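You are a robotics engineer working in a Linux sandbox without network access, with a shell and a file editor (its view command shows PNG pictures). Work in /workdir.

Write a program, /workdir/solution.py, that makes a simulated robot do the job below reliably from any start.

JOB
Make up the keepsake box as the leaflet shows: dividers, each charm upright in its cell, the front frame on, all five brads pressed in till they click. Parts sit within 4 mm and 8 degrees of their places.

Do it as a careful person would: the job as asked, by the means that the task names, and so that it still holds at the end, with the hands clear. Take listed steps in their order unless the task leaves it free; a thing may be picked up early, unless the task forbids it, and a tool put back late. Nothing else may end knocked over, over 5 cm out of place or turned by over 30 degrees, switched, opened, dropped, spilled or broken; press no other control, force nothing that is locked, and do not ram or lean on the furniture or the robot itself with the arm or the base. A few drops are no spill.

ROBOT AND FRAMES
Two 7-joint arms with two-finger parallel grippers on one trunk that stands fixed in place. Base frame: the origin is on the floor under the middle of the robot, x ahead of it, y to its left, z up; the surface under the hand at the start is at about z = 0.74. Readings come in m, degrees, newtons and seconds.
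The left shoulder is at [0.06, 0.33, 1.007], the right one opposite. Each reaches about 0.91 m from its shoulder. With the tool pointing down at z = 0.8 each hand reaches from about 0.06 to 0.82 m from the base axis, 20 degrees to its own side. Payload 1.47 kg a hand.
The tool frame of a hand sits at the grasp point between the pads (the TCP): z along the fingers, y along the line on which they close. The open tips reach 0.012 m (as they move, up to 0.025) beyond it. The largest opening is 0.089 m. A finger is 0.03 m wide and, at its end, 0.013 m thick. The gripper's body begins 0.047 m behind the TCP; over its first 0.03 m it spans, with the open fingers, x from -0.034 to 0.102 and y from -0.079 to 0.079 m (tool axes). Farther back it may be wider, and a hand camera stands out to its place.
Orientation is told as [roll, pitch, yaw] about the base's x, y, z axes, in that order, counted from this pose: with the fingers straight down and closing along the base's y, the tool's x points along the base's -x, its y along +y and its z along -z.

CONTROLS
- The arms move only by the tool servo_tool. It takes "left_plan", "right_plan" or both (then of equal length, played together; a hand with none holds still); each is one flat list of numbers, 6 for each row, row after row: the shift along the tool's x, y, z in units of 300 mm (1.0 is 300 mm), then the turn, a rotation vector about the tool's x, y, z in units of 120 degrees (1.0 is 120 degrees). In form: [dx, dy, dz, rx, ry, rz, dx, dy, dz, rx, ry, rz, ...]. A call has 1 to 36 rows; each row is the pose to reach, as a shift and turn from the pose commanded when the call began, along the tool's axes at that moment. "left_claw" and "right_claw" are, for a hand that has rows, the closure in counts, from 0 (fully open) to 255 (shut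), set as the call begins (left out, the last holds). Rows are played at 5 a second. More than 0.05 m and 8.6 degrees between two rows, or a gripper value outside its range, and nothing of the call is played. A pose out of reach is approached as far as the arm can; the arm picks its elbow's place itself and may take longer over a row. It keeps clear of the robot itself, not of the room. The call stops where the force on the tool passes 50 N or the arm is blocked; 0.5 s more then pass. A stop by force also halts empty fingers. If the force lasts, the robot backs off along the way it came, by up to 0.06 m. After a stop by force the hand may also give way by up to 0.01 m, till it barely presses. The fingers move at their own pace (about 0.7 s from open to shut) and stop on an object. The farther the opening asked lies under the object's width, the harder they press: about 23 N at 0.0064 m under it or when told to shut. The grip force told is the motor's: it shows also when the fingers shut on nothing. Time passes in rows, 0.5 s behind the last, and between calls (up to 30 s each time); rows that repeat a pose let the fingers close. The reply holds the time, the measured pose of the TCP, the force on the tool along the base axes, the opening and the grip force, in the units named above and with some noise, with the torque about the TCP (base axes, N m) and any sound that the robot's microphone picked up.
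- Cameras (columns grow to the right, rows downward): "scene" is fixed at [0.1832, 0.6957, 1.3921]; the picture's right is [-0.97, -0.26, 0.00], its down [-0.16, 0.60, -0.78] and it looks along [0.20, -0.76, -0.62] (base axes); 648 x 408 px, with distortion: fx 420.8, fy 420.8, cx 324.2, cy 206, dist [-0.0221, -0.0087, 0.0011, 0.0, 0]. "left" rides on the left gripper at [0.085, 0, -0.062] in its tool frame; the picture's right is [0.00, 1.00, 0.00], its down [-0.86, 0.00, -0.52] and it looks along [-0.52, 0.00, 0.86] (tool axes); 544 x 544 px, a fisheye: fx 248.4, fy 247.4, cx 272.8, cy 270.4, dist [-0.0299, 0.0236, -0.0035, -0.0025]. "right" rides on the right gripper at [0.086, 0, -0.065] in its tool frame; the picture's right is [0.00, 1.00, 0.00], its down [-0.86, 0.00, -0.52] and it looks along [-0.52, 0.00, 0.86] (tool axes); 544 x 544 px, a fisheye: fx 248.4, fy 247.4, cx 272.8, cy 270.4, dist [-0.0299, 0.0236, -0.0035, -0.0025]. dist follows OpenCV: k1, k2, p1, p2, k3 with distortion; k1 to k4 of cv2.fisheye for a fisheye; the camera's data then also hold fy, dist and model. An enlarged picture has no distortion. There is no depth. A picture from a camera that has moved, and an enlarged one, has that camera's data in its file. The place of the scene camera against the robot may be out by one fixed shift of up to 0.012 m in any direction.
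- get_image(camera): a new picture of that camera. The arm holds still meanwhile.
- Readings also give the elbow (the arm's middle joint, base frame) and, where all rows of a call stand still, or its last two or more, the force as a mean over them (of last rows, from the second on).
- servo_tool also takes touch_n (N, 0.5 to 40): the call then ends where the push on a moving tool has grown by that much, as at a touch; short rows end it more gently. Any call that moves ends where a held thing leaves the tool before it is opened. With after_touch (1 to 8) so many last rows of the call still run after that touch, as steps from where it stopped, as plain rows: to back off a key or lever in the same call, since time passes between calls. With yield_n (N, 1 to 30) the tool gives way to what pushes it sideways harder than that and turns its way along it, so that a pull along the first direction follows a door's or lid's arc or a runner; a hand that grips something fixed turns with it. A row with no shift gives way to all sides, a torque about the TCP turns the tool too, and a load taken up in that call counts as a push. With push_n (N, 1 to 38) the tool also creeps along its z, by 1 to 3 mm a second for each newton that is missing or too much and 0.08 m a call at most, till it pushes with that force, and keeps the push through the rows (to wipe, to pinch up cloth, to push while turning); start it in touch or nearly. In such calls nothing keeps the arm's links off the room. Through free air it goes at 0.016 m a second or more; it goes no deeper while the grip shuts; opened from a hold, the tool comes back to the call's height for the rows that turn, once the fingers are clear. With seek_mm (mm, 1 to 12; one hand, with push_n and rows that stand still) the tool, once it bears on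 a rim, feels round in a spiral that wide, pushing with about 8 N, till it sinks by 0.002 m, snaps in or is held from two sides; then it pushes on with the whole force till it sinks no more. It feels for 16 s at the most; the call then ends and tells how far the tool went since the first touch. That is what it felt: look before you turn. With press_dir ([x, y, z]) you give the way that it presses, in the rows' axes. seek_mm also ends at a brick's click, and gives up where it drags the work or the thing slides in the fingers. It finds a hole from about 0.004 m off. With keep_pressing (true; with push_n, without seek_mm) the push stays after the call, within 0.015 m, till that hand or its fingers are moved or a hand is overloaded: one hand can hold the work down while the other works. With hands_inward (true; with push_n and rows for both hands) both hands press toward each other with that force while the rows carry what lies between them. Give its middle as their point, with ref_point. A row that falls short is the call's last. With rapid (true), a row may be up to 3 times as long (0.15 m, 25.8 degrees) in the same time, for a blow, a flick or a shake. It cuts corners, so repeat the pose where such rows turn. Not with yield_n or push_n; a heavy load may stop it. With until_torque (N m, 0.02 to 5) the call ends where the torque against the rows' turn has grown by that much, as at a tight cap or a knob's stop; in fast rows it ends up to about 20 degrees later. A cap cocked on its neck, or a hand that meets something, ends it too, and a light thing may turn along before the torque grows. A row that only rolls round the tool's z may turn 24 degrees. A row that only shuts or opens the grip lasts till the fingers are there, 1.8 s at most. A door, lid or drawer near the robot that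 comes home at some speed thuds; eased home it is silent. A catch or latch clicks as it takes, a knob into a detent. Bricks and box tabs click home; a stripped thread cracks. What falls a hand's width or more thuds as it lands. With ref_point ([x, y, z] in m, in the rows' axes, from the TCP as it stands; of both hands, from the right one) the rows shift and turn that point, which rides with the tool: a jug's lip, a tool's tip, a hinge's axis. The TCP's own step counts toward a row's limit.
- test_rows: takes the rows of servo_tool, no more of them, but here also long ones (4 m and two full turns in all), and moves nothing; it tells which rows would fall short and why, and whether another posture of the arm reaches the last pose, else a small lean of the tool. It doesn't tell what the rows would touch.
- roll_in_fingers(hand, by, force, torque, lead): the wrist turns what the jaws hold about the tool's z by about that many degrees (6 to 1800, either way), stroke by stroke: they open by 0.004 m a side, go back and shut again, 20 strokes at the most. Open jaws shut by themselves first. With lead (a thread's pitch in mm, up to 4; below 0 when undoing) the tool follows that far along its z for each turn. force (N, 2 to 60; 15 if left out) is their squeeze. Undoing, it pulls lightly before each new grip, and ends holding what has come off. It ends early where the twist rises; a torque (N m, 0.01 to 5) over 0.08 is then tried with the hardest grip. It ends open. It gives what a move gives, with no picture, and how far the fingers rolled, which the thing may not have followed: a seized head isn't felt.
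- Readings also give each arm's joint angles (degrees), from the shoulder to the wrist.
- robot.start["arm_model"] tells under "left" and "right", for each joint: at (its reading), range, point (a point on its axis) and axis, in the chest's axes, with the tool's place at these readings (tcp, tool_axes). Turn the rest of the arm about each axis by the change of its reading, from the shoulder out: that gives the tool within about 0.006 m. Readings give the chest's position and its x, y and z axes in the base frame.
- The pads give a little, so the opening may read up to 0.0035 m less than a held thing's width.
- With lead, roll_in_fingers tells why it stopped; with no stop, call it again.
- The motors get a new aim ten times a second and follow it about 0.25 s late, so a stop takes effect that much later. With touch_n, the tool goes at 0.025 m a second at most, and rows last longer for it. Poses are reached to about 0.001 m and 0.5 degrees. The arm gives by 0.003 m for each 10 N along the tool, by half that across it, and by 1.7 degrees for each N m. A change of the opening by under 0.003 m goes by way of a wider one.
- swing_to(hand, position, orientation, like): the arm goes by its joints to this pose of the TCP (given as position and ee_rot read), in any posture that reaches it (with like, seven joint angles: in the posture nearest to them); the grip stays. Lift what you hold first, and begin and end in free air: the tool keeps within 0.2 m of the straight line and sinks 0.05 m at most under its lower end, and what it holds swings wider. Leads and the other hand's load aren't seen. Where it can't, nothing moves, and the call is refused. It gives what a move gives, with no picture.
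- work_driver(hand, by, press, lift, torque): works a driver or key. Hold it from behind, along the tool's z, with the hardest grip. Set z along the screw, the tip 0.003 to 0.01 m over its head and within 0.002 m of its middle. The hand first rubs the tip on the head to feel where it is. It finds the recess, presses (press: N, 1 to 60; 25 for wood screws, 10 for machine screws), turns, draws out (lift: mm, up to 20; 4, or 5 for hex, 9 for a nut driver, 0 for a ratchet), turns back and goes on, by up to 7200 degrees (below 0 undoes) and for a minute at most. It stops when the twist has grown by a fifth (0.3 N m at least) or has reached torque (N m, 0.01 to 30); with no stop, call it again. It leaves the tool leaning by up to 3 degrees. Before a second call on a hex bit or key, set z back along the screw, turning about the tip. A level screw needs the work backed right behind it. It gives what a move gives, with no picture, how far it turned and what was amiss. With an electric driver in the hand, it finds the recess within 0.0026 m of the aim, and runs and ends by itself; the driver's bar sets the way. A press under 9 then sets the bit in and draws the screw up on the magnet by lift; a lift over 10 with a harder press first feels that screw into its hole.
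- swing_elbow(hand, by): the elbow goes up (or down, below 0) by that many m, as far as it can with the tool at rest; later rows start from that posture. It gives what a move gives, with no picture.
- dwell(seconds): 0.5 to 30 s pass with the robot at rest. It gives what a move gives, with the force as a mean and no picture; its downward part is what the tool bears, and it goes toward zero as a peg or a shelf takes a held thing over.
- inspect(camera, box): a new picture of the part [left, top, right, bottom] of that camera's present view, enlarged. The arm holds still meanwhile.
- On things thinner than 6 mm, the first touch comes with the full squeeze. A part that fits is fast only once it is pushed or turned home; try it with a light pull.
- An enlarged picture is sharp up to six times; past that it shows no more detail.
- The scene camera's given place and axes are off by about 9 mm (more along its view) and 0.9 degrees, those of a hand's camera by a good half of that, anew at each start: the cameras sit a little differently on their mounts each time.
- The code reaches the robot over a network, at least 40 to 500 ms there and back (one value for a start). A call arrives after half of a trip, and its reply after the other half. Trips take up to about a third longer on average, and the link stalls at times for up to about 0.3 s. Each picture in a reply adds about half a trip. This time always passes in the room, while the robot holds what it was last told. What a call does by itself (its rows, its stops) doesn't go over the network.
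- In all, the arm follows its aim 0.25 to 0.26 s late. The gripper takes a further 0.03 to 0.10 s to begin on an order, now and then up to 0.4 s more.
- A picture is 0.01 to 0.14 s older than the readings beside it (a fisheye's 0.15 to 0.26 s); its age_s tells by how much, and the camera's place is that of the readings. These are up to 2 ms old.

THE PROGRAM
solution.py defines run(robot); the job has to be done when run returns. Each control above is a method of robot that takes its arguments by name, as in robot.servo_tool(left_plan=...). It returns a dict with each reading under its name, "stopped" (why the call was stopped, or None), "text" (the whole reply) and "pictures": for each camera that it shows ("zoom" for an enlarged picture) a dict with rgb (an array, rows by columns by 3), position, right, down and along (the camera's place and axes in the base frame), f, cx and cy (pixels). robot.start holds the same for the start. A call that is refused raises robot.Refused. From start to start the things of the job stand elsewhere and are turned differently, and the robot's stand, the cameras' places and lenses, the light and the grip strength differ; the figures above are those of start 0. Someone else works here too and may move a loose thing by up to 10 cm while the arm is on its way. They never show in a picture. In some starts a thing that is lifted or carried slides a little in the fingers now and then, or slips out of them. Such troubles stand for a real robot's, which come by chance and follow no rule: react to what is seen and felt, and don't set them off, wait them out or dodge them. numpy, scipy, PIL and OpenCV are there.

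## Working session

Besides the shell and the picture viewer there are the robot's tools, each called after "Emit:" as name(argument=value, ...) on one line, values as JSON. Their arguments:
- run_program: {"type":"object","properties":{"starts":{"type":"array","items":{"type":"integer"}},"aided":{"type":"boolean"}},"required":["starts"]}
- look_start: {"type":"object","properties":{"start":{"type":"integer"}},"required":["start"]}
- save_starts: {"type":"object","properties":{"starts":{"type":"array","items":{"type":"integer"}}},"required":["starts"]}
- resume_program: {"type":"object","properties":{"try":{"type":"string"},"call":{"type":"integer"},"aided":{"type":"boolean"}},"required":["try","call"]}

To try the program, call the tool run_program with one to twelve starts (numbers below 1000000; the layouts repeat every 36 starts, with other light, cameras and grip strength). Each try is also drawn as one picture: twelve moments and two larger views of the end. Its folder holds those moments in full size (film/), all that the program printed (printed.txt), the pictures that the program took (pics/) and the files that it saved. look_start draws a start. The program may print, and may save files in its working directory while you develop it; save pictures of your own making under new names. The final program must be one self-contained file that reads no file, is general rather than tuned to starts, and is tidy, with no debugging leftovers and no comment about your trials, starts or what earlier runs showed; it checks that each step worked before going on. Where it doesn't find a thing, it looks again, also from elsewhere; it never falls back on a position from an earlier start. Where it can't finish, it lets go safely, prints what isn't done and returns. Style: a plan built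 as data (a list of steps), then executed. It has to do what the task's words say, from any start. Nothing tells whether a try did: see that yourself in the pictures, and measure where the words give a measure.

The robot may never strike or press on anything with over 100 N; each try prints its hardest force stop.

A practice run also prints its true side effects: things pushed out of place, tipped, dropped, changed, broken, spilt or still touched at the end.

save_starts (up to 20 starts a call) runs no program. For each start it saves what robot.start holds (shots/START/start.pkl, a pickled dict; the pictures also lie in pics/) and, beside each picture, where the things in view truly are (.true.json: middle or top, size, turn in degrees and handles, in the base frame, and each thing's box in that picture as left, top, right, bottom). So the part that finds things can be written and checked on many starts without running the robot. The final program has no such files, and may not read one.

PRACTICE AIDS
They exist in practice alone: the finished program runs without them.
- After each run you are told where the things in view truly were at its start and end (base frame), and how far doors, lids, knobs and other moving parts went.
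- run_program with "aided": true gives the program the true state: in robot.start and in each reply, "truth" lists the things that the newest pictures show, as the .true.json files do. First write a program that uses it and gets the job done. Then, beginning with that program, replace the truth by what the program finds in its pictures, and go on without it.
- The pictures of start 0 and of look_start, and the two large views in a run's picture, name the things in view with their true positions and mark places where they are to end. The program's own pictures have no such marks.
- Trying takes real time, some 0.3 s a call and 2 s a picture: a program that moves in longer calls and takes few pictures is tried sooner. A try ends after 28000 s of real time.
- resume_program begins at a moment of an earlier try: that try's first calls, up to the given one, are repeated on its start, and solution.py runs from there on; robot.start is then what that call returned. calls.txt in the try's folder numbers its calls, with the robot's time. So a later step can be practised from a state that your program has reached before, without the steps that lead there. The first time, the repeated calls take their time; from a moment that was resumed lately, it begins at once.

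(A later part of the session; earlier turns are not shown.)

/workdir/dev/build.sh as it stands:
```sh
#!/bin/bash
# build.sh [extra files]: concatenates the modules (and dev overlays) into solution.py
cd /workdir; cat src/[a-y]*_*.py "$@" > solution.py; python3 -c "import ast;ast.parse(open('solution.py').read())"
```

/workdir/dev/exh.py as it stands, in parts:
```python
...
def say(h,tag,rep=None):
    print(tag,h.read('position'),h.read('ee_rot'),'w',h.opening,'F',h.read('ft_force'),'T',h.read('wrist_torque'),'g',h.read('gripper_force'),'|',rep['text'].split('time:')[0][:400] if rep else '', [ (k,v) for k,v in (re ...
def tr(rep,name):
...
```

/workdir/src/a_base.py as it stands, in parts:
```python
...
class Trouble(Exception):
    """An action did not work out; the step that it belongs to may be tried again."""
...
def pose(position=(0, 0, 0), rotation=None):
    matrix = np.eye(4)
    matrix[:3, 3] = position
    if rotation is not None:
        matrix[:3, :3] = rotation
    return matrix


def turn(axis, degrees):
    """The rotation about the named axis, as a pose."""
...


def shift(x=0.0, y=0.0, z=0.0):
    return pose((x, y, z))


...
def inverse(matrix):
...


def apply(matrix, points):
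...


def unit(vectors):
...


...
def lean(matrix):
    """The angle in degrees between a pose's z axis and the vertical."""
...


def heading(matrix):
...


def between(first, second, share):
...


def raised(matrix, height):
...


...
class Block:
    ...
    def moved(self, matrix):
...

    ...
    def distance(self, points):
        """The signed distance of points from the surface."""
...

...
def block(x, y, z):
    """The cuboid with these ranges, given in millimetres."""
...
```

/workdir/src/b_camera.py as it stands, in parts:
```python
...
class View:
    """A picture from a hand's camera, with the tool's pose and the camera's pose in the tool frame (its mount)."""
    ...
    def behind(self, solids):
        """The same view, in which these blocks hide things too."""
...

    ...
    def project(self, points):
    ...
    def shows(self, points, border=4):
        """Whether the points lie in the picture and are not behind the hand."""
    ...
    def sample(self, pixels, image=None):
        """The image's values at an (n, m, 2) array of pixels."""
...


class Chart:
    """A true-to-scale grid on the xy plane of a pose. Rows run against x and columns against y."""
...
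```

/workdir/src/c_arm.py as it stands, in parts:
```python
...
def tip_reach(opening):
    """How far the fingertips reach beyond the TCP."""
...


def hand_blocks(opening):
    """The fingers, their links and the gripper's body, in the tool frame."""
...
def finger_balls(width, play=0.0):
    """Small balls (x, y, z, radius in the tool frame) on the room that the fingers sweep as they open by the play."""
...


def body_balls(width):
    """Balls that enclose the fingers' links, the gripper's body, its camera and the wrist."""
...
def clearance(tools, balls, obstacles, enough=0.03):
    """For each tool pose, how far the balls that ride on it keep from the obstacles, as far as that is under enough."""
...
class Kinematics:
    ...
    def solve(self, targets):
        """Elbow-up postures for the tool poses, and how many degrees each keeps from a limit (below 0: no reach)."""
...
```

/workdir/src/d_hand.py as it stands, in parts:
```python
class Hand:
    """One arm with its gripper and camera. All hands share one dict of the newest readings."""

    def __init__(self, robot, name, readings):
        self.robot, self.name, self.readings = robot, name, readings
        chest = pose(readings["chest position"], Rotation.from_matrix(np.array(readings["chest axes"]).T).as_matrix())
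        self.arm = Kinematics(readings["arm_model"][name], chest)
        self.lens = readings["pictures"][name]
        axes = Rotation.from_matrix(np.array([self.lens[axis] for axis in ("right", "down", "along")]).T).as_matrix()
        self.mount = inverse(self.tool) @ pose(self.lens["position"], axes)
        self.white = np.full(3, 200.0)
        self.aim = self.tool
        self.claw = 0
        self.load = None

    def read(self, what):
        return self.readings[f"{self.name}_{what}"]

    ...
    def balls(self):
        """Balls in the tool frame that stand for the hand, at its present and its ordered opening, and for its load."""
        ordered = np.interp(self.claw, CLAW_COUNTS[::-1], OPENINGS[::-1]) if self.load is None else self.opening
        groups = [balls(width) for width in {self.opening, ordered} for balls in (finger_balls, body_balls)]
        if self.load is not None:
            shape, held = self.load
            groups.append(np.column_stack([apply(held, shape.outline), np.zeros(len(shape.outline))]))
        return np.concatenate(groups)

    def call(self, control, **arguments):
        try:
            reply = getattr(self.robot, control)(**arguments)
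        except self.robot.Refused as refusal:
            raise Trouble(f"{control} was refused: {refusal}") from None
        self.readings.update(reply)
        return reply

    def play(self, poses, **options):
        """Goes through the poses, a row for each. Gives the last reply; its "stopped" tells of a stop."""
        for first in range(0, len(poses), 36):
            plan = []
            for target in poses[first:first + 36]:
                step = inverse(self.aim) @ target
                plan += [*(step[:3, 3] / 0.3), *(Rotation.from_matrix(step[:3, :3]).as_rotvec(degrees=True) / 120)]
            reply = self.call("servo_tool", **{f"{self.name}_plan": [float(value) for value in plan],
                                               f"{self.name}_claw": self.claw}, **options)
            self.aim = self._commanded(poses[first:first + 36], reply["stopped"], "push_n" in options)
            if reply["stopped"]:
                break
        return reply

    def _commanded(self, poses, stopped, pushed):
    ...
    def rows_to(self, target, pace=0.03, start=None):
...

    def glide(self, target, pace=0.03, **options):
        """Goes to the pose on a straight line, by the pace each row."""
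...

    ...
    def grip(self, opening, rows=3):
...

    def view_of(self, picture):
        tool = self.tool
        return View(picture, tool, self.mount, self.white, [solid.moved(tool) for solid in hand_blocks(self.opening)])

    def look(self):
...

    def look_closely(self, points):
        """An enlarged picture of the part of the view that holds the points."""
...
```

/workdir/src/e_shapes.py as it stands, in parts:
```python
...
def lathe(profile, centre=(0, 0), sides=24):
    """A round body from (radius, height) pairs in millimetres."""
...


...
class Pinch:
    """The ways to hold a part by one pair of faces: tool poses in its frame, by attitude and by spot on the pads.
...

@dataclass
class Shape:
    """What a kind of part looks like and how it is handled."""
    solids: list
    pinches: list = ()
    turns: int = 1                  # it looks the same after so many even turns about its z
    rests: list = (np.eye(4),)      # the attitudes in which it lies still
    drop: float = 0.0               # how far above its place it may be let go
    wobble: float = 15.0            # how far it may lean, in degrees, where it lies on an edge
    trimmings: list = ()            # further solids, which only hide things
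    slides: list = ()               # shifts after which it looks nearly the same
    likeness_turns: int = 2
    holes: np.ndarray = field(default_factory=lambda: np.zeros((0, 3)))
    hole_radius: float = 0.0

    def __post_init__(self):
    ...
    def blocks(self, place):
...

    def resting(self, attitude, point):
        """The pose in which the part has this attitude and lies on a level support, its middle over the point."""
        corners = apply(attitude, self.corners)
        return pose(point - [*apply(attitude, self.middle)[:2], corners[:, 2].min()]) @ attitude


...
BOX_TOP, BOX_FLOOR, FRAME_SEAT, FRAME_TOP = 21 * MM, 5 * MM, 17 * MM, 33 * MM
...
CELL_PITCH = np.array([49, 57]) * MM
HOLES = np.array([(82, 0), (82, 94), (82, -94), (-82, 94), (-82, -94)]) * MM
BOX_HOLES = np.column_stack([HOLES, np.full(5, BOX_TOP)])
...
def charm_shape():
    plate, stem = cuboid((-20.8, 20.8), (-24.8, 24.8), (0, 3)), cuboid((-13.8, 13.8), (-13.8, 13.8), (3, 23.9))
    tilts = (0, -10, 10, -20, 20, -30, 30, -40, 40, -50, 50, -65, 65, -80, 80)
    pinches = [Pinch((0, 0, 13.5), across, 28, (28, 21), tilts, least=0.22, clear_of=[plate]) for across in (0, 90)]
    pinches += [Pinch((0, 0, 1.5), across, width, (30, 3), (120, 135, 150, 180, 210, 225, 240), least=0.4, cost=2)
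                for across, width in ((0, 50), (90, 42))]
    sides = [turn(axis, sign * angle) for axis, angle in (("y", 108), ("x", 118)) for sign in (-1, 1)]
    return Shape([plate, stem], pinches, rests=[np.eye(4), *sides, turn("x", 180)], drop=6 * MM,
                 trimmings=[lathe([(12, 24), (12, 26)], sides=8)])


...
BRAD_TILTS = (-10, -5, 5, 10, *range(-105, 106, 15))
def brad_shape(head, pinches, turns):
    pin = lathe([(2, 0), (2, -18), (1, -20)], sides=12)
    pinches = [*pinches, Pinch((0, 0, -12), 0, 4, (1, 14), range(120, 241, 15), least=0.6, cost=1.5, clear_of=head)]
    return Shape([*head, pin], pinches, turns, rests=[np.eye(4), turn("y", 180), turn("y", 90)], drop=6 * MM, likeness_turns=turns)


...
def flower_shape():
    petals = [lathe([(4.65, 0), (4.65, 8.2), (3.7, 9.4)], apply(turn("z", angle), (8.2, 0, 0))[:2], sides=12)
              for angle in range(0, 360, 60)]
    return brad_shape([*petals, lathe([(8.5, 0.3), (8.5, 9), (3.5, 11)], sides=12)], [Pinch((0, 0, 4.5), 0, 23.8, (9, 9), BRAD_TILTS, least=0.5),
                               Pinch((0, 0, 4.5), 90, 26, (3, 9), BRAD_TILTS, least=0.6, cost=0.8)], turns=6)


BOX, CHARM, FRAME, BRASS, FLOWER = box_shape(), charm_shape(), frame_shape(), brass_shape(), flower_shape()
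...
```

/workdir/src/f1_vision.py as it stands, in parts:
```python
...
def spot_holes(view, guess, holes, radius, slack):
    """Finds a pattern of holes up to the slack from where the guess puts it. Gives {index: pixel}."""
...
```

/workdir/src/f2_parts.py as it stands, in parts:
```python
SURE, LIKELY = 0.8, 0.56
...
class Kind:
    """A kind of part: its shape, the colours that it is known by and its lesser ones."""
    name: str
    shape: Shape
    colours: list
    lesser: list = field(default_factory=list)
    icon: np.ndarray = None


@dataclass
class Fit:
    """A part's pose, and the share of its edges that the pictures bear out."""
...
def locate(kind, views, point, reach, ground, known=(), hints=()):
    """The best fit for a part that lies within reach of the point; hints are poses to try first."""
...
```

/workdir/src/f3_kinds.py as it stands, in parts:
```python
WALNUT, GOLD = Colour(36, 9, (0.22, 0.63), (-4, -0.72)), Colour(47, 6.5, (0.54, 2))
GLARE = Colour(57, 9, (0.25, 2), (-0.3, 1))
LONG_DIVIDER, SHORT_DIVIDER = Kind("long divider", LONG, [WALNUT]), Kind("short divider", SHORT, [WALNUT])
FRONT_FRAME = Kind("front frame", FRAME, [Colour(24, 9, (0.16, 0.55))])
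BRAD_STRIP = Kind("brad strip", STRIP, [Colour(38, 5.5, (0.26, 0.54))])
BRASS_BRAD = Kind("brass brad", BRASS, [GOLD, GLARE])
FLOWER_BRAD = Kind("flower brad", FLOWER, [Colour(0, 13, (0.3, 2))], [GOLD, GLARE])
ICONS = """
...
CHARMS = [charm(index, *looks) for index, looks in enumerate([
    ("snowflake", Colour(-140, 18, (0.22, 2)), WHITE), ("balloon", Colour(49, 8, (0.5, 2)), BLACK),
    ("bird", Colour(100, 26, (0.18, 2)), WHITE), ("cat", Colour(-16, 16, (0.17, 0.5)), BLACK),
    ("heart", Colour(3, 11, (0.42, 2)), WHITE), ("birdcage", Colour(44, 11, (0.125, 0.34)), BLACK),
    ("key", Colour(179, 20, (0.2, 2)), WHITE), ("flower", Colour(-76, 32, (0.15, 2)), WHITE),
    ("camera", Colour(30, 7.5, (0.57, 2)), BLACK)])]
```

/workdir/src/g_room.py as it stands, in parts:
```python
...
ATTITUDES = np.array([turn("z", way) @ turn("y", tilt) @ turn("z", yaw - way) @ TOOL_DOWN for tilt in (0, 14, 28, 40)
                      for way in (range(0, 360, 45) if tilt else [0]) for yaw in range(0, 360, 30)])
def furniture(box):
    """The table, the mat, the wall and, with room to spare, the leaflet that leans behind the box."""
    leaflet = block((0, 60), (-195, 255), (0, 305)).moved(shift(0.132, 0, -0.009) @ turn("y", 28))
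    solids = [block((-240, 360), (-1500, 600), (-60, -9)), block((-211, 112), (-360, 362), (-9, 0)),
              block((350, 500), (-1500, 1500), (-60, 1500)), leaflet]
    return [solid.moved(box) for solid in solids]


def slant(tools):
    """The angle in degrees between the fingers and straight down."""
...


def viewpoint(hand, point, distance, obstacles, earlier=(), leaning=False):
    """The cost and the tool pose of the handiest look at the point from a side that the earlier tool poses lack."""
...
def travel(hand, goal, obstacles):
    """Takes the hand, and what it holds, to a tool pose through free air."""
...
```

View /workdir/view/a.png

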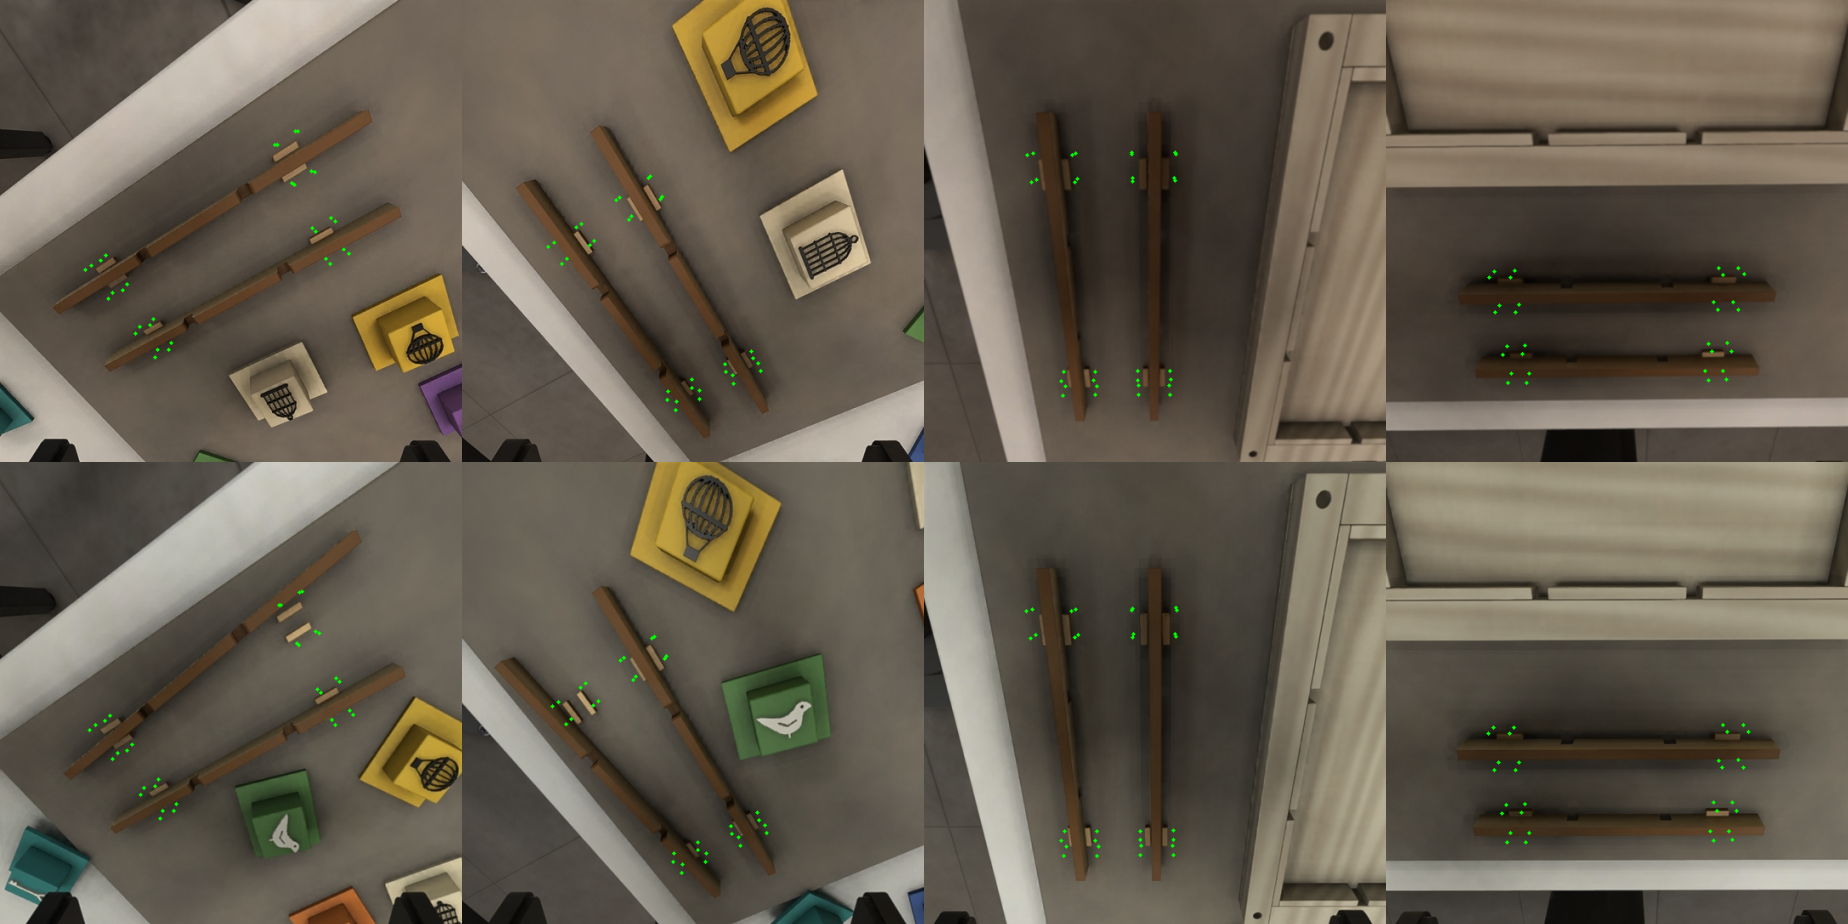

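```bash
cd /workdir; python3 - <<'E'
def sub(f,a,b):
    s=open(f).read(); assert s.count(a)==1,(f,a,s.count(a)); open(f,'w').write(s.replace(a,b))
f='src/g_room.py'
sub(f,'''    """The table, the mat, the wall and, with room to spare, the leaflet that leans behind the box."""
    leaflet = block((0, 60), (-195, 255), (0, 305)).moved(shift(0.132, 0, -0.009) @ turn("y", 28))
    solids = [block((-240, 360), (-1500, 600), (-60, -9)), block((-211, 112), (-360, 362), (-9, 0)),
              block((350, 500), (-1500, 1500), (-60, 1500)), leaflet]
    return [solid.moved(box) for solid in solids]
''','''    """The table, the mat, the wall, the leaflet that leans behind the box and the dividers' stands."""
    leaflet = block((0, 60), (-195, 255), (0, 305)).moved(shift(0.132, 0, -0.009) @ turn("y", 28))
    solids = [block((-240, 360), (-1500, 600), (-60, -9)), block((-211, 112), (-360, 362), (-9, 0)),
              block((350, 500), (-1500, 1500), (-60, 1500)), leaflet]
    solids += [block((x - 6, x + 6), (y - 7, y + 7), (0, 10)) for x in (-139, -181) for y in (-290, -180, -53, 53)]
    return [solid.moved(box) for solid in solids]
''')
f='src/d_hand.py'
sub(f,'''        self.load = None

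''','''        self.load = None
        self.clicks = 0

''')
sub(f,'''            shape, held = self.load
            groups.append(np.column_stack([apply(held, shape.outline), np.zeros(len(shape.outline))]))
''','''            outline = apply(self.load.held, self.load.part.shape.outline)
            groups.append(np.column_stack([outline, np.zeros(len(outline))]))
''')
sub(f,'''        self.readings.update(reply)
        return reply
''','''        self.readings.update(reply)
        self.clicks += "snap" in reply["text"]
        return reply
''')
sub(f,'''            if reply["stopped"]:
                break
        return reply
''','''            if self.load is not None and self.opening < self.load.width / 2:
                raise Trouble(f"the {self.load.part.kind.name} slipped out of the fingers")
            if reply["stopped"]:
                break
        return reply
''')
sub(f,'''        return View(picture, tool, self.mount, self.white, [solid.moved(tool) for solid in hand_blocks(self.opening)])
''','''        return View(picture, tool, self.mount, self.white, [solid.moved(tool) for solid in hand_blocks(self.opening)])
''')
sub(f,'''class Hand:
''','''@dataclass
class Load:
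    """What a hand holds: the part, its pose in the tool frame and the width that is gripped."""
    part: "Part"
    held: np.ndarray
    width: float


class Hand:
''')
f='src/e_shapes.py'
sub(f,'''    drop: float = 0.0 ''','''    steady: tuple = (0,)            # those of them in which it can be set down
    drop: float = 0.0 ''')
sub(f,'''rests=[np.eye(4), *sides, turn("x", 180)], drop=6 * MM,
                 trimmings''','''rests=[np.eye(4), *sides, turn("x", 180)], steady=(0, 1, 2, 3, 4), drop=6 * MM,
                 trimmings''')
sub(f,'''    return Shape([*head, pin], pinches, turns, rests=[np.eye(4), turn("y", 180), turn("y", 90)], drop=6 * MM, likeness_turns=turns)
''','''    return Shape([*head, pin], pinches, turns, rests=[np.eye(4), turn("y", 180), turn("y", 90)], steady=(2,),
                 drop=6 * MM, likeness_turns=turns)
''')
sub(f,'''    return brad_shape([*petals, lathe([(8.5, 0.3), (8.5, 9), (3.5, 11)], sides=12)], [Pinch((0, 0, 4.5), 0, 23.8, (9, 9), BRAD_TILTS, least=0.5),
                               Pinch((0, 0, 4.5), 90, 26, (3, 9), BRAD_TILTS, least=0.6, cost=0.8)], turns=6)
''','''    pinches = [Pinch((0, 0, 4.5), 0, 23.8, (9, 9), BRAD_TILTS, least=0.5),
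               Pinch((0, 0, 4.5), 90, 26, (3, 9), BRAD_TILTS, least=0.6, cost=0.8)]
    return brad_shape([*petals, lathe([(8.5, 0.3), (8.5, 9), (3.5, 11)], sides=12)], pinches, turns=6)
''')
sub(f,'''    def resting(self, attitude, point):''','''    def surroundings(self, place, margin):
        """Points that mark out the part, with a margin."""
        corners = apply(place, self.corners)
        return np.concatenate([corners + way * margin for way in (*np.eye(3)[:2], *-np.eye(3)[:2])])

    def sits(self, place, seat):
        """Whether no corner is farther from where the seat puts it than a part that is home can be."""
        misses = np.abs([apply(place @ spin, self.corners) - apply(seat, self.corners) for spin in self.spins])
        return (misses.max(axis=1) < (3.5 * MM, 3.5 * MM, 3 * MM)).all(axis=1).any()

    def resting(self, attitude, point):''')
f='src/f2_parts.py'
sub(f,'''    icon: np.ndarray = None
''','''    icon: np.ndarray = None
    clicks: bool = False
''')
f='src/f3_kinds.py'
sub(f,'[GOLD, GLARE])\nFLOWER','[GOLD, GLARE], clicks=True)\nFLOWER')
sub(f,'(0.3, 2))], [GOLD, GLARE])','(0.3, 2))], [GOLD, GLARE], clicks=True)')
E
cat > src/i_bench.py <<'E'
# ---------------------------------------------------------------------------------------------------------- the bench

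MAT_HEIGHT = 0.749
PARKED = {name: shift(0.32, y, 1.05) @ turn("z", 90) @ TOOL_DOWN for name, y in (("left", 0.58), ("right", -0.55))}
LOOKOUTS = [(-0.09, 0.32), (-0.09, 0.1), (-0.09, -0.14), (-0.09, -0.38), (0.16, -0.38), (0.16, -0.14), (0.16, 0.32)]
SWEEP = 0.15
RIM_COLOUR = np.array([0.85, 0.81, 0.73])
KIT = [FRONT_FRAME, BRAD_STRIP, *[LONG_DIVIDER, SHORT_DIVIDER] * 2, *CHARMS, FLOWER_BRAD, *[BRASS_BRAD] * 4]


@dataclass(eq=False)
class Part:
    """One thing on the table. Its place is None while it is lost or held."""
    kind: Kind
    place: np.ndarray = None
    last_seen: np.ndarray = None
    step: "Step" = None
    seated: bool = False

    @property
    def shape(self):
        return self.kind.shape

    @property
    def middle(self):
        return apply(self.place, self.shape.middle)

    def lose(self):
        self.last_seen, self.place, self.seated = self.middle, None, False


class Bench:
    """What is known of the table, and the looking that keeps it so."""

    def __init__(self, robot):
        readings = dict(robot.start)
        self.hands = [Hand(robot, name, readings) for name in ("left", "right")]
        self.parts = [Part(kind) for kind in KIT]
        self.box = self.home = None
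        self.active = None
        self.done = set()

    def others(self, part=None):
        return [other for other in self.parts if other is not part and other.place is not None]

    def ground(self, part=None):
        """All that stands on the table, but for this part."""
        things = [solid for other in self.others(part) for solid in other.shape.blocks(other.place)]
        return furniture(self.home) + BOX.blocks(self.box) + things

    def airspace(self):
        """What a hand on its way keeps clear of: the ground, and a layer over it in which loose things may lie."""
        layer = block((-240, 360), (-600, 500), (-9, 34)).moved(self.home)
        return [layer] + [solid for solid in self.ground() if solid.corners()[:, 2].max() > self.home[2, 3] + 34 * MM]

    def send(self, hand, tool):
        """Takes a hand to a tool pose, once the other is out of the way."""
        for other in self.hands:
            if other is not hand and gap(other.tool, PARKED[other.name])[0] > 0.02:
                travel(other, PARKED[other.name], self.airspace())
        self.active = hand
        travel(hand, tool, self.airspace())

    def view_from(self, point, distance, earlier=(), hands=None, leaning=False):
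        """Brings a hand's camera to bear on the point, and gives that hand."""
        hands = hands or [hand for hand in self.hands if hand.load is not None] or self.hands
        options = [(*viewpoint(hand, point, distance, self.airspace(), earlier, leaning), hand) for hand in hands]
        cost, tool, hand = min(options, key=lambda option: option[0] + 0.8 * (option[2] is not self.active))
        if not np.isfinite(cost):
            raise Trouble("no camera can be brought to the spot")
        self.send(hand, tool)
        hand.play([hand.aim])
        return hand

    # The box

    def sight_box(self):
        """Finds the box roughly, from the height at which the left hand starts."""
        hand = self.hands[0]
        start = hand.aim
        for x, y in ((0, 0), (-0.06, 0.12), (-0.06, -0.1), (0.06, 0)):
            hand.glide(shift(x, y) @ start)
            box, score = spot_box(hand.look(), MAT_HEIGHT)
            if score > 1.8:
                self.box, self.home = box, pose(box[:3, 3])
                return
        raise Trouble("the box is not in sight")

    def box_sighting(self, hand):
        """Looks for the box anew. Gives its rough pose and a view with its holes."""
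        tools = []
        for aside in (0, 0, 0.12, -0.12):
            self.view_from(self.box[:3, 3] + (0, aside, BOX_TOP), 0.29, tools, [hand])
            tools.append(hand.tool)
            rough = spot_box(hand.look(), self.box[2, 3])[0]
            view = hand.look_closely(apply(rough, BOX_HOLES * (1.25, 1.25, 1)))
            options = [(box, spot_holes(view, box, BOX_HOLES, BOX.hole_radius, 0.02))
                       for box in (rough @ turn("z", angle) for angle in (0, 90, 180, 270))]
            box, holes = max(options, key=lambda option: len(option[1]))
            if len(holes) == len(BOX_HOLES):
                return box, (view, holes)
        raise Trouble("the box's holes are not to be seen")

    def calibrate(self, hand):
        """Measures the box's pose, how the hand's camera sits on its mount, and its colour cast."""
        box, sighting = self.box_sighting(hand)
        sightings, tools = [sighting], [hand.tool]
        for aside in (0.03, -0.03, 0):
            box, hand.mount, _ = fit_holes(sightings, box, BOX_HOLES, (0.02, 0.02, 0.01, 0.002, 0.002, 0.2), mounted=True)
            self.view_from(apply(box, (0, 0, BOX_TOP)), 0.25, tools, [hand], leaning=True)
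            tools.append(hand.tool)
            hand.glide(hand.aim @ shift(y=aside))
            view = hand.look_closely(apply(box, BOX_HOLES * (1.2, 1.2, 1)))
            sightings.append((view, spot_holes(view, box, BOX_HOLES, BOX.hole_radius, 0.02)))
        box, hand.mount, misfit = fit_holes(sightings, box, BOX_HOLES, (0.02, 0.02, 0.01, 0.002, 0.002, 0.2), mounted=True)
        if misfit > 0.4 * MM or sum(len(holes) for _, holes in sightings) < 15:
            raise Trouble("the views of the box do not agree")
        self.box, self.home = pose(box[:3, 3]) @ turn("z", heading(box)), pose(box[:3, 3])
        rim = apply(box, [between(pose(BOX_HOLES[a]), pose(BOX_HOLES[b]), share)[:3, 3]
                          for a, b in ((1, 2), (2, 4), (4, 3), (3, 1)) for share in np.linspace(0.1, 0.9, 20)])
        colours = [view.sample(view.project(rim[view.shows(rim)])[None])[0] for view, _ in sightings]
        hand.white = np.median(np.concatenate(colours), axis=0) / RIM_COLOUR

    def move_box(self, box):
        self.box = pose((*box[:2, 3], self.box[2, 3])) @ turn("z", heading(box))
        for part in self.parts:
            if part.seated:
                part.place = self.box @ part.step.seat

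    def box_in_place(self, view, blockers):
        """Checks the box's pose by the open holes that the view should show, and follows a small shift."""
        frame = self.parts[KIT.index(FRONT_FRAME)]
        shape, place = (FRAME, frame.place) if frame.seated else (BOX, self.box)
        view = view.behind([solid for part in self.others(frame) for solid in part.shape.blocks(part.place)] + blockers)
        holes = np.array([hole for hole in shape.holes if view.shows(Chart(place @ pose(hole), 8 * MM, 4 * MM).points).all()])
        if not len(holes):
            return True
        found = spot_holes(view, place, holes, shape.hole_radius, 5 * MM)
        if len(found) < min(2, len(holes)):
            return False
        seen, _, misfit = fit_holes([(view, found)], place, holes, (4 * MM, 4 * MM, 1e-4, 1e-4, 1e-4, 0.02))
        if misfit < 0.7 * MM and np.abs(apply(seen, holes) - apply(place, holes)).max() > 0.7 * MM:
            self.move_box(seen @ inverse(place) @ self.box)
        return misfit < 0.7 * MM

    def find_box(self, hand):
        """Finds the box again after it has been moved; under the frame, by the frame."""
        frame = self.parts[KIT.index(FRONT_FRAME)]
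        if frame.seated:
            seat, frame.place = frame.step.seat, self.examine(frame, 0.12).place
            self.move_box(frame.place @ inverse(seat))
        else:
            box, sighting = self.box_sighting(hand)
            self.move_box(fit_holes([sighting], box, BOX_HOLES, (0.02, 0.02, 1e-4, 1e-4, 1e-4, 0.2))[0])

    # The parts

    def fit(self, part, views, point, reach, hints=()):
        """Locates the part near the point. A pose that another part of its build has already is void."""
        twins = [other for other in self.others(part) if other.kind.colours == part.kind.colours]
        fit = locate(part.kind, views, point, reach, self.ground(part), [(twin.shape, twin.place) for twin in twins], hints)
        taken = any(np.linalg.norm(apply(fit.place, part.shape.middle) - twin.middle) < 9 * MM for twin in twins)
        return Fit(fit.place, 0.0) if taken else fit

    def examine(self, part, reach=0.02):
        """Looks at a part from two sides, or from three if need be, and gives its fit."""
        views = []
        for _ in range(3):
            hand = self.view_from(part.middle, 0.15 + 0.8 * part.shape.radius + reach, [view.tool for view in views])
            views.append(hand.look_closely(part.shape.surroundings(part.place, reach)))
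            if len(views) > 1:
                fit = self.fit(part, views, part.middle, reach, [part.place])
                if fit.agreement > LIKELY:
                    return fit
        raise Trouble(f"the {part.kind.name} is not where it was taken to be")

    def review(self, part):
        """Takes the part's place from a close look; if that does not show it, it is lost."""
        try:
            part.place = self.examine(part).place
        except Trouble:
            part.lose()

    def search(self, wanted):
        """Looks for lost parts where they were last seen and then all over the table, in two rounds from two sides."""
        near = [(*part.last_seen[:2], self.home[2, 3]) for part in wanted if part.last_seen is not None]
        for points in (near, apply(self.home, [(x, y, 0) for x, y in LOOKOUTS])):
            earlier = [[] for _ in points]
            for keen, (point, tools) in itertools.product((False, True), zip(np.array(points), earlier)):
                missing = [part for part in wanted if part.place is None]
                if not missing:
                    return
                hand = self.view_from(point, 0.3, tools)
                tools.append(hand.tool)
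                for part in self.sweep(hand, point, missing, keen):
                    self.review(part)

    def sweep(self, hand, point, missing, keen):
        """Finds what it can of the missing parts round a point, from where the hand is. Gives those still in doubt.

        A keen sweep also follows up faint signs, and signs on top of other things."""
        wide = hand.look().behind([solid for solid in furniture(self.home) if lean(solid.pose) > 1])
        tried, doubtful = {part.kind: [] for part in missing}, []
        for part in missing:
            kind = part.kind
            known = [(other.shape, other.place) for other in self.others() if other.kind.colours == kind.colours
                     or not keen and not (kind.clicks and other.kind is BRAD_STRIP)] + [(BOX, self.box)] * (not keen)
            while part.place is None and len(tried[kind]) < 2 + keen:
                score, middle = candidate(kind, wide, point, SWEEP, known, tried[kind])
                if score < (0.17 if keen else 0.3):
                    break
                view = hand.look_closely(middle + (part.shape.radius + 0.015) * np.vstack([np.eye(3)[:2], -np.eye(3)[:2]]))
                fit = self.fit(part, [view], middle, 0.02)
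                if fit.agreement > 0.45:
                    part.place = fit.place
                    doubtful += [part] * (fit.agreement < 0.72 or lean(fit.place) > 1 or kind.clicks)
                else:
                    tried[kind].append(middle)
        return doubtful

    def stages(self, part):
        """Poses in which the part could be set down on the mat, on the two free spots nearest to the box."""
        shape, spots = part.shape, []
        things = [solid for solid in self.ground(part) if solid.corners()[:, 2].max() > self.home[2, 3] + 1 * MM]
        points = Chart(self.home @ shift(x=-0.05), (0.16 - shape.radius / 2, 0.36 - shape.radius), 0.02).points.reshape(-1, 3)
        room = np.min([solid.distance(points + 5 * MM * UP) for solid in things], axis=0)
        merit = np.minimum(room, shape.radius + 0.05) - 0.03 * np.linalg.norm(points - self.home[:3, 3], axis=1)
        for _ in range(2):
            spots.append(points[merit.argmax()])
            merit[np.linalg.norm(points - spots[-1], axis=1) < 0.1] = -1
        places = [shape.resting(turn("z", yaw) @ shape.rests[rest], spot) for spot in spots for rest in shape.steady
                  for yaw in range(0, 360 // shape.turns if rest == 0 else 360, 45)]
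        outline = np.column_stack([shape.outline, np.zeros(len(shape.outline))])
        return [place for place, free in zip(places, clearance(places, outline, things)) if free > 4 * MM]


E
cat > src/j_handling.py <<'E'
# ----------------------------------------------------------------------------------------------------------- handling

TOUCH = 4.0


def way_in(tool, width, obstacles):
    """The poses on the way down to a tool pose: the hover, and one from which the fingers slide in freely."""
    def room(way):
        sliding = [pose(way * distance) @ tool for distance in np.linspace(5, 30, 6) * MM]
        return clearance(sliding, finger_balls(width), obstacles, 2 * MM).min()

    across = tool[:3, 1]
    near = pose(0.03 * max([unit(UP - across[2] * across), -tool[:3, 2]], key=room)) @ tool
    return raised(near, HOVER - near[2, 3] + tool[2, 3]), near


def feel_along(hand, poses, pace=0.004, touch=TOUCH):
    """Goes through the poses slowly, and stops at a touch. Gives how far the tool is from the last one."""
    rows = [row for start, end in zip([hand.aim, *poses], poses) for row in hand.rows_to(end, pace, start)]
    hand.play(rows + [poses[-1]], touch_n=touch)
    return gap(hand.tool, poses[-1])[0]


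def pick(bench, part, move):
    """Takes the part up. Gives False, with the part left lying, if a last look shows it somewhere else."""
    hand, wider = move.hand, move.width + PICK_PLAY
    hover = way_in(move.pick, wider, bench.ground())[0]
    bench.send(hand, hover)
    hand.grip(wider, rows=2)
    view = hand.look_closely(part.shape.surroundings(part.place, 0.012))
    fit = fit_edges(part.kind, [view.behind(bench.ground(part))], part.place, (1.5, 1.5, 0.5), (0.7, 0.7, 2))
    if fit.agreement < LIKELY or gap(fit.place, part.place)[0] > 3 * MM:
        before = part.place
        bench.review(part)
        if part.place is None or not part.shape.sits(part.place, before):
            return False
        bench.send(hand, hover)
        fit = Fit(before, 1.0)
    tool, part.place = fit.place @ inverse(part.place) @ move.pick, fit.place
    hover, near = way_in(tool, wider, bench.ground())
    if feel_along(hand, [hover, near, tool], pace=0.005) > 2.5 * MM:
        hand.glide(hover, 0.015)
        for neighbour in bench.others():
            if np.linalg.norm(neighbour.middle - part.middle) < 0.06 + neighbour.shape.radius and not neighbour.seated:
                bench.review(neighbour)
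        raise Trouble(f"the fingers met something on their way to the {part.kind.name}")
    hand.grip(0)
    if abs(hand.opening - move.width) > min(3 * MM, move.width / 2):
        hand.grip(wider)
        hand.play(hand.rows_to(near, 0.015) + hand.rows_to(hover, 0.015, near))
        bench.review(part)
        raise Trouble(f"the fingers did not close on the {part.kind.name}")
    held = inverse(hand.tool) @ part.place
    hand.load = Load(part, shift(y=inverse(tool)[1] @ part.place[:, 3] - held[1, 3]) @ held, move.width)
    part.lose()
    hand.glide(raised(hand.aim, HOVER), 0.008)
    return True


def measure_hold(hand, views):
    """Measures how the part sits in the fingers, in which it may have slid or turned."""
    load, tool = hand.load, hand.tool
    pads = shift(z=tip_reach(load.width) - 6 * MM)

    def fit(slide, shifts, turns):
        return fit_edges(load.part.kind, views, tool @ slide @ load.held, shifts, turns, axes=tool[:3, :3])

    best = fit(np.eye(4), (1, 0.4, 0.7), (1, 2, 1))
    best.agreement += 0.08
    for angle, x, z in itertools.product((0, -12, 12), (0, -6, 6), (0, 6)):
        if best.agreement > SURE:
            break
        slide = shift(x * MM, 0, z * MM) @ pads @ turn("y", angle) @ inverse(pads)
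        best = max(best, fit(slide, (5, 0.4, 5), (1, 10, 1)), key=lambda option: option.agreement)
    if best.agreement > 0.5:
        load.held = inverse(tool) @ best.place


def release_pose(load, goal, obstacles):
    """The tool pose that has the part at its goal, or as little above it as the fingers need."""
    for lift in np.arange(0, load.part.shape.drop + 2.1 * MM, 1 * MM):
        tool = raised(goal, lift) @ inverse(load.held)
        if (clearance([tool], finger_balls(load.width, PUT_PLAY), obstacles) > 0
                and clearance([tool], body_balls(load.width + PUT_PLAY), obstacles) > -3 * MM):
            return tool
    raise Trouble(f"the fingers have no room to put the {load.part.kind.name} down")


def downward(hand):
    return (hand.tool[:3, :3].T @ -UP).tolist()


def let_go(bench, hand, place):
    """Opens the fingers on a part that is at about that place, and draws them back."""
    load, hand.load = hand.load, None
    load.part.place = place
    hand.grip(load.width + PUT_PLAY)
    hover, near = way_in(hand.aim, load.width + PUT_PLAY, bench.ground())
    hand.play(hand.rows_to(near, 0.008) + hand.rows_to(hover, 0.015, near) + [hover])


def line_up(bench, hand, seat):
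    """Brings the held part over its seat, by a look at both. Gives the tool pose at which it is in."""
    load, shape = hand.load, hand.load.part.shape
    for _ in range(3):
        bench.send(hand, raised(bench.box @ seat, HOVER) @ inverse(load.held))
        hand.play([hand.aim])
        views = [hand.look_closely(shape.surroundings(hand.tool @ load.held, 8 * MM)), hand.look()]
        measure_hold(hand, views if shape.radius > 0.05 else views[:1])
        if bench.box_in_place(views[1], shape.blocks(hand.tool @ load.held)):
            return release_pose(load, bench.box @ seat, bench.ground())
        bench.find_box(hand)
    raise Trouble("the box does not stay in place")


def insert(bench, hand, seat):
    """Lowers the held part into its seat, feeling for the way in if it comes to bear too high."""
    for _ in range(3):
        tool = line_up(bench, hand, seat)
        hand.glide(raised(tool, HOVER - 0.01))
        hand.glide(raised(tool, 0.028), 0.01, touch_n=TOUCH)
        feel_along(hand, [tool], pace=0.0025)
        if hand.tool[2, 3] > tool[2, 3] + 2 * MM:
            hand.play([hand.aim] * 5, push_n=6, seek_mm=2.5, press_dir=downward(hand))
        if hand.tool[2, 3] < tool[2, 3] + 2.5 * MM:
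            return
        hand.glide(raised(tool, HOVER), 0.01)
    raise Trouble(f"the {hand.load.part.kind.name} does not go into its place")


def set_down(bench, hand, place):
    """Puts the held part on the mat at that place."""
    load, part = hand.load, hand.load.part
    bench.send(hand, raised(place, HOVER) @ inverse(load.held))
    hand.play([hand.aim])
    measure_hold(hand, [hand.look_closely(part.shape.surroundings(hand.tool @ load.held, 8 * MM))])
    tool = release_pose(load, place, bench.ground())
    feel_along(hand, [raised(tool, HOVER - 0.01), tool])
    let_go(bench, hand, place)
    bench.review(part)


def press_home(bench, hand, seat):
    """Presses on a brad's head with the shut fingertips till it clicks."""
    clicks, head = hand.clicks, apply(bench.box @ seat, (0, 0, 10 * MM))
    tools = ATTITUDES[slant(ATTITUDES) < 30]
    tools[:, :3, 3] = head - tools[:, :3, 2] * tip_reach(0)
    joints, margin = hand.arm.solve([*tools, *(shift(z=HOVER) @ tools)])
    free = (margin.reshape(2, -1).min(axis=0) > 3) & (clearance(tools, body_balls(0), bench.ground()) > 3 * MM)
    if not free.any():
        raise Trouble("the fingertips cannot be set on the brad")
    tool = tools[np.where(free, slant(tools) / 7 + np.abs(joints[:len(tools)] - hand.joints).max(axis=1), np.inf).argmin()]
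    bench.send(hand, raised(tool, HOVER))
    hand.grip(0)
    for force in (8, 16, 26):
        feel_along(hand, [raised(tool, 0.012)], pace=0.005)
        feel_along(hand, [raised(tool, -0.008)], pace=0.001, touch=force)
        hand.glide(raised(tool, 0.015), 0.01)
        if hand.clicks > clicks:
            break
    hand.glide(raised(tool, HOVER), 0.015)


def free_hands(bench):
    """After a mishap: puts down what a hand still holds, and lifts the hands off the table."""
    for hand in bench.hands:
        load = hand.load
        if load is not None and hand.opening < load.width / 2:
            load.part.last_seen, hand.load = hand.tool[:3, 3], None
        if bench.home is not None:
            room = clearance([raised(hand.aim, lift) for lift in np.arange(0, 0.1, 0.01)], hand.balls(), bench.airspace(), 0.01)
            if room[0] < 0.005:
                hand.glide(raised(hand.aim, 0.01 * room.argmax()), 0.01)
        if hand.load is not None:
            put_aside(bench, hand)


def put_aside(bench, hand):
    """Sets the held part down on a free spot, turned as little as may be; failing that, right under the hand."""
    load, part = hand.load, hand.load.part
    places = [stage @ spin for stage in bench.stages(part) for spin in part.shape.spins]
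    places.sort(key=lambda place: slant(place @ inverse(load.held)) + gap(place, hand.tool @ load.held)[1] / 10)
    for place in places:
        tool = place @ inverse(load.held)
        if slant(tool) < 68 and (hand.arm.solve([tool, raised(tool, HOVER)])[1] > 3).all():
            try:
                release_pose(load, place, bench.ground())
            except Trouble:
                continue
            return set_down(bench, hand, place)
    feel_along(hand, [raised(hand.aim, -0.2)])
    let_go(bench, hand, hand.tool @ load.held)
    bench.review(part)


E
cat > src/k_job.py <<'E'
# ------------------------------------------------------------------------------------------------------------ the job

@dataclass(eq=False)
class Step:
    """One step of the plan: what it is called, what does it and, for a part, its kind and its pose in the box."""
    name: str
    action: callable
    kind: Kind = None
    seat: np.ndarray = None


def find_the_box(bench, step):
    if bench.box is None:
        bench.sight_box()
    for hand in reversed(bench.hands):
        bench.calibrate(hand)


def find_the_parts(bench, step):
    bench.search(bench.parts)


def part_for(bench, step):
    """The part that this step has begun with, or else the handiest spare one of its kind."""
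    spare = [part for part in bench.parts if part.kind is step.kind and part.step in (None, step)]
    part = min(spare, key=lambda part: (part.step is None, part.place is None, part.place is None or (
        round(lean(part.place) / 45), np.linalg.norm(part.middle - apply(bench.box, step.seat[:3, 3])))))
    part.step = step
    return part


def is_home(bench, part, views):
    """Whether the part is in its seat, by these views or else by a closer look, which also tells where it is."""
    goal, ground = bench.box @ part.step.seat, bench.ground(part)
    fit = refine(part.kind, [view.behind(ground) for view in views], goal, ground) if views else Fit(goal, 0.0)
    part.place = fit.place if fit.agreement > LIKELY else goal
    if fit.agreement <= LIKELY or not part.shape.sits(fit.place, goal):
        bench.review(part)
    part.seated = part.place is not None and part.shape.sits(part.place, goal)
    if part.seated:
        part.place = goal
    return part.seated


def carry(bench, part):
    """Takes the part into its seat, or one stage nearer to it. Gives the hand that has put it in, or None."""
    bench.search([part])
    if part.place is None:
        raise Trouble(f"the {part.kind.name} is nowhere to be seen")
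    goal = bench.box @ part.step.seat
    if part.shape.sits(part.place, goal):
        return bench.active
    move = choose_move(bench.hands, part.shape, part.place, goal, bench.ground(part), lambda: bench.stages(part),
                       [0.3 * (hand is not bench.active) for hand in bench.hands])
    if move is None:
        bench.review(part)
        raise Trouble(f"there is no way to take hold of the {part.kind.name}")
    if not pick(bench, part, move):
        return None
    if not move.final:
        return set_down(bench, move.hand, move.goal)
    seat, clicks = inverse(bench.box) @ move.goal, move.hand.clicks
    insert(bench, move.hand, seat)
    if part.kind.clicks and move.hand.clicks == clicks:
        feel_along(move.hand, [raised(move.hand.aim, -0.006)], pace=0.001, touch=14)
    part.clicked = move.hand.clicks > clicks
    let_go(bench, move.hand, bench.box @ seat)
    return move.hand


def install(bench, step):
    part = part_for(bench, step)
    hand = next(filter(None, (carry(bench, part) for _ in range(4))), None)
    if hand is None:
        raise Trouble(f"the {part.kind.name} has not come to its place")
    views = [hand.look_closely(part.shape.surroundings(part.place, 0.01))] if part.shape.radius < 0.05 else []
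    if not is_home(bench, part, views):
        raise Trouble(f"the {part.kind.name} does not sit right")
    if part.kind.clicks and not part.clicked:
        clicks = hand.clicks
        press_home(bench, hand, step.seat)
        part.clicked = hand.clicks > clicks
        if not part.clicked:
            raise Trouble(f"the {part.kind.name} has not clicked")


def look_over(bench, step):
    """Checks all that has been put in; what is amiss goes back on the list."""
    views = []
    for _ in range(2):
        hand = bench.view_from(apply(bench.box, (0, 0, BOX_TOP)), 0.25, [view.tool for view in views])
        views.append(hand.look_closely(apply(bench.box, BOX_HOLES * (1.25, 1.25, 1))))
    if not bench.box_in_place(views[-1], []):
        bench.find_box(hand)
        raise Trouble("the box has been moved")
    amiss = [part for part in bench.parts if part.seated and not is_home(bench, part, views)]
    if amiss:
        bench.done -= {part.step for part in amiss}
        raise Trouble("out of place: " + ", ".join(part.kind.name for part in amiss))


def clear_the_hands(bench, step):
    for hand in bench.hands:
        travel(hand, PARKED[hand.name], bench.airspace())


def in_box(x, y, z, yaw=0):
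    return shift(x, y, z) @ turn("z", yaw)


PLAN = [
    Step("find the box", find_the_box),
    Step("find the parts", find_the_parts),
    *(Step(f"{name} long divider", install, LONG_DIVIDER, in_box(side * CELL_PITCH[0] / 2, 0, BOX_FLOOR))
      for name, side in (("far", 1), ("near", -1))),
    *(Step(f"{name} short divider", install, SHORT_DIVIDER, in_box(0, side * CELL_PITCH[1] / 2, BOX_FLOOR))
      for name, side in (("left", 1), ("right", -1))),
    *(Step(kind.name, install, kind, in_box(*CELL_PITCH * (1 - index // 3, 1 - index % 3), BOX_FLOOR))
      for index, kind in enumerate(CHARMS)),
    Step("check the dividers and charms", look_over),
    Step("front frame", install, FRONT_FRAME, in_box(0, 0, FRAME_SEAT)),
    Step("flower brad", install, FLOWER_BRAD, in_box(*HOLES[0], FRAME_TOP, yaw=30)),
    *(Step(f"{name} brad", install, BRASS_BRAD, in_box(*hole, FRAME_TOP))
      for name, hole in zip(("far left", "far right", "near left", "near right"), HOLES[1:])),
    Step("check the whole box", look_over),
    Step("clear the hands", clear_the_hands),
]
TRIES = 6


def run(robot):
    bench = Bench(robot)
    tries = dict.fromkeys(PLAN, 0)
    while (step := next((step for step in PLAN if step not in bench.done), None)) and tries[step] < TRIES:
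        tries[step] += 1
        try:
            step.action(bench, step)
            bench.done.add(step)
        except Trouble as trouble:
            print(f"{step.name}: {trouble}")
            for _ in range(3):
                try:
                    free_hands(bench)
                    break
                except Trouble as further:
                    print(f"{step.name}: {further}")
    if step:
        print("Not done: " + ", ".join(step.name for step in PLAN if step not in bench.done))
E
sed -i 's/    seated: bool = False/    seated: bool = False\n    clicked: bool = False/' src/i_bench.py
cat > dev/trace.py <<'E'


# ---- dev overlay: logging
import pickle, time, builtins, functools, traceback
np.set_printoptions(precision=4, suppress=True, linewidth=200)
_log = open('log.txt', 'w', buffering=1); _S = dict(depth=0, n=0, calls=0, bench=None)
def log(*a):
    b = _S['bench']; t = b.hands[0].readings['time'] if b else 0
    builtins.print(f"{t:6.1f} c{_S['calls']:<4d}" + ' ' * _S['depth'], *a, file=_log)
def print(*a): log('!!PRINT', *a)
def rel(p):
    b = _S['bench']
    if p is None: return 'None'
    e = inverse(b.box) @ p if b.box is not None else p
    return '(%.1f %.1f %.1f h%.1f l%.1f)' % (*(e[:3, 3] * 1000), heading(e), lean(e))
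def wrap(f, before=None, after=None):
    @functools.wraps(f)
    def g(*a, **k):
        if before: log(f.__name__, before(*a, **k))
        _S['depth'] += 1; t0 = time.process_time()
        try: r = f(*a, **k)
        finally: _S['depth'] -= 1
        if after: log('=' + f.__name__, after(r, *a, **k), 'cpu %.1f' % (time.process_time() - t0))
        return r
    return g
_call = Hand.call
def call(self, control, **k):
    r = _call(self, control, **k); _S['calls'] += 1
    extra = [l for l in r['text'].split('\n') if l.startswith(('heard', 'the '))]
    if r['stopped'] or extra or 'touch_n' in k or 'push_n' in k:
        log('  >', self.name[0], control, {x: k[x] for x in k if x in ('touch_n', 'push_n', 'seek_mm')}, 'tool', rel(self.tool @ TOOL_DOWN), 'w %.1f' % (self.opening * 1000), 'F', self.read('ft_force'), (r['stopped'] or '')[:110], extra)
    return r
Hand.call = call
_view_of = Hand.view_of
def view_of(self, picture):
    v = _view_of(self, picture)
    if picture is not self.lens:
        _S['n'] += 1; v.n = _S['n']; b = _S['bench']
        p = {k: x for k, x in picture.items() if k != 'rgb'}
        pickle.dump(dict(picture=p, jpg=cv2.imencode('.png', v.rgb)[1], tool=v.tool, mount=v.mount, white=v.white, opening=self.opening, hand=self.name, box=b.box, home=b.home,
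                         load=self.load and (b.parts.index(self.load.part), self.load.held, self.load.width), parts=[q.place for q in b.parts], seated=[q.seated for q in b.parts]), open('v%03d.pkl' % v.n, 'wb'))
    return v
Hand.view_of = view_of
_init = Bench.__init__
def init(self, robot): _init(self, robot); _S['bench'] = self
Bench.__init__ = init
Bench.calibrate = wrap(Bench.calibrate, None, lambda r, s, h: f'{h.name} box {s.box[:3,3]} {heading(s.box):.2f} mount {h.mount[:3,3]*1000} white {h.white}')
Bench.fit = wrap(Bench.fit, None, lambda r, s, p, vs, *a: f'{p.kind.name} v{[v.n for v in vs]} q {r.agreement:.2f} {rel(r.place)}')
Bench.sweep = wrap(Bench.sweep, lambda s, h, p, m, keen: f'{h.name} {rel(pose(p))} keen {keen} v{_S["n"]+1}', lambda r, *a: [p.kind.name for p in r])
Bench.move_box = wrap(Bench.move_box, lambda s, b: rel(b))
Bench.find_box = wrap(Bench.find_box, lambda *a: '')
Bench.box_in_place = wrap(Bench.box_in_place, None, lambda r, s, v, b: f'v{v.n} {r}')
_cand = candidate
def candidate(kind, *a):
    r = _cand(kind, *a)
    if r[0] > 0.17: log('cand', kind.name, '%.2f' % r[0], rel(pose(r[1])))
    return r
spot_box = wrap(spot_box, None, lambda r, *a: '%.2f' % r[1])
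fit_holes = wrap(fit_holes, None, lambda r, s, *a, **k: f'{[len(f) for _, f in s]} {rel(r[0])} mis {r[2]*1000:.2f}')
choose_move = wrap(choose_move, None, lambda m, *a: m and f'{m.hand.name} w {m.width*1000:.0f} slant {slant(m.pick):.0f}->{slant(m.goal@inverse(m.held)):.0f} final {m.final} goal {rel(m.goal)} tip {apply(inverse(m.held),[0,0,tip_reach(m.width)])*1000}')
pick = wrap(pick, lambda b, p, m: f'{p.kind.name} {rel(p.place)}', lambda r, b, p, m: f'{r} w {m.hand.opening*1000:.1f}')
_fe = fit_edges
def fit_edges(*a, **k):
    r = _fe(*a, **k); _S['last'] = r
    import sys
    if sys._getframe(1).f_code.co_name == 'pick': log('hoverfit v%d q %.2f' % (_S['n'], r.agreement), rel(r.place))
    if sys._getframe(1).f_code.co_name == 'fit' and 'axes' in k: _S.setdefault('qs', []).append(round(r.agreement, 2))
    return r
_mh = measure_hold
def measure_hold(hand, views):
    h0 = hand.load.held; _S['qs'] = []; _mh(hand, views); m = hand.load.part.shape.middle
    log('hold v%s' % [v.n for v in views], 'q', _S['qs'], 'moved', ((apply(hand.load.held, m) - apply(h0, m)) * 1000).round(1), Rotation.from_matrix(hand.load.held[:3, :3] @ h0[:3, :3].T).as_rotvec(degrees=True).round(1))
release_pose = wrap(release_pose, None, lambda r, l, g, o: 'tool ' + rel(r @ TOOL_DOWN) + ' lift %.0f' % (((r @ l.held)[2, 3] - g[2, 3]) * 1000))
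_rf = refine
def refine(*a):
    import sys
    r = _rf(*a)
    if sys._getframe(1).f_code.co_name == 'is_home': log('homefit', a[0].name, 'v%d q %.2f' % (_S['n'], r.agreement), rel(r.place))
    return r
for _n in ('set_down', 'press_home', 'free_hands', 'put_aside', 'let_go'): globals()[_n] = wrap(globals()[_n], lambda *a: '')
for _s in PLAN: _s.action = wrap(_s.action, lambda b, s: '#### ' + s.name)
_run = run
def run(robot):
    try: _run(robot)
    except BaseException: log('!!CRASH', traceback.format_exc()); raise
    log('!!END cpu %.0f pictures %d done %d/%d' % (time.process_time(), _S['n'], len(_S['bench'].done), len(PLAN)))
E
dev/build.sh dev/trace.py; python3 -c "
import runpy,time;t=time.time();runpy.run_path('solution.py');print(time.time()-t)"; rm -f log.txt
```

```text
2.018095016479492
```

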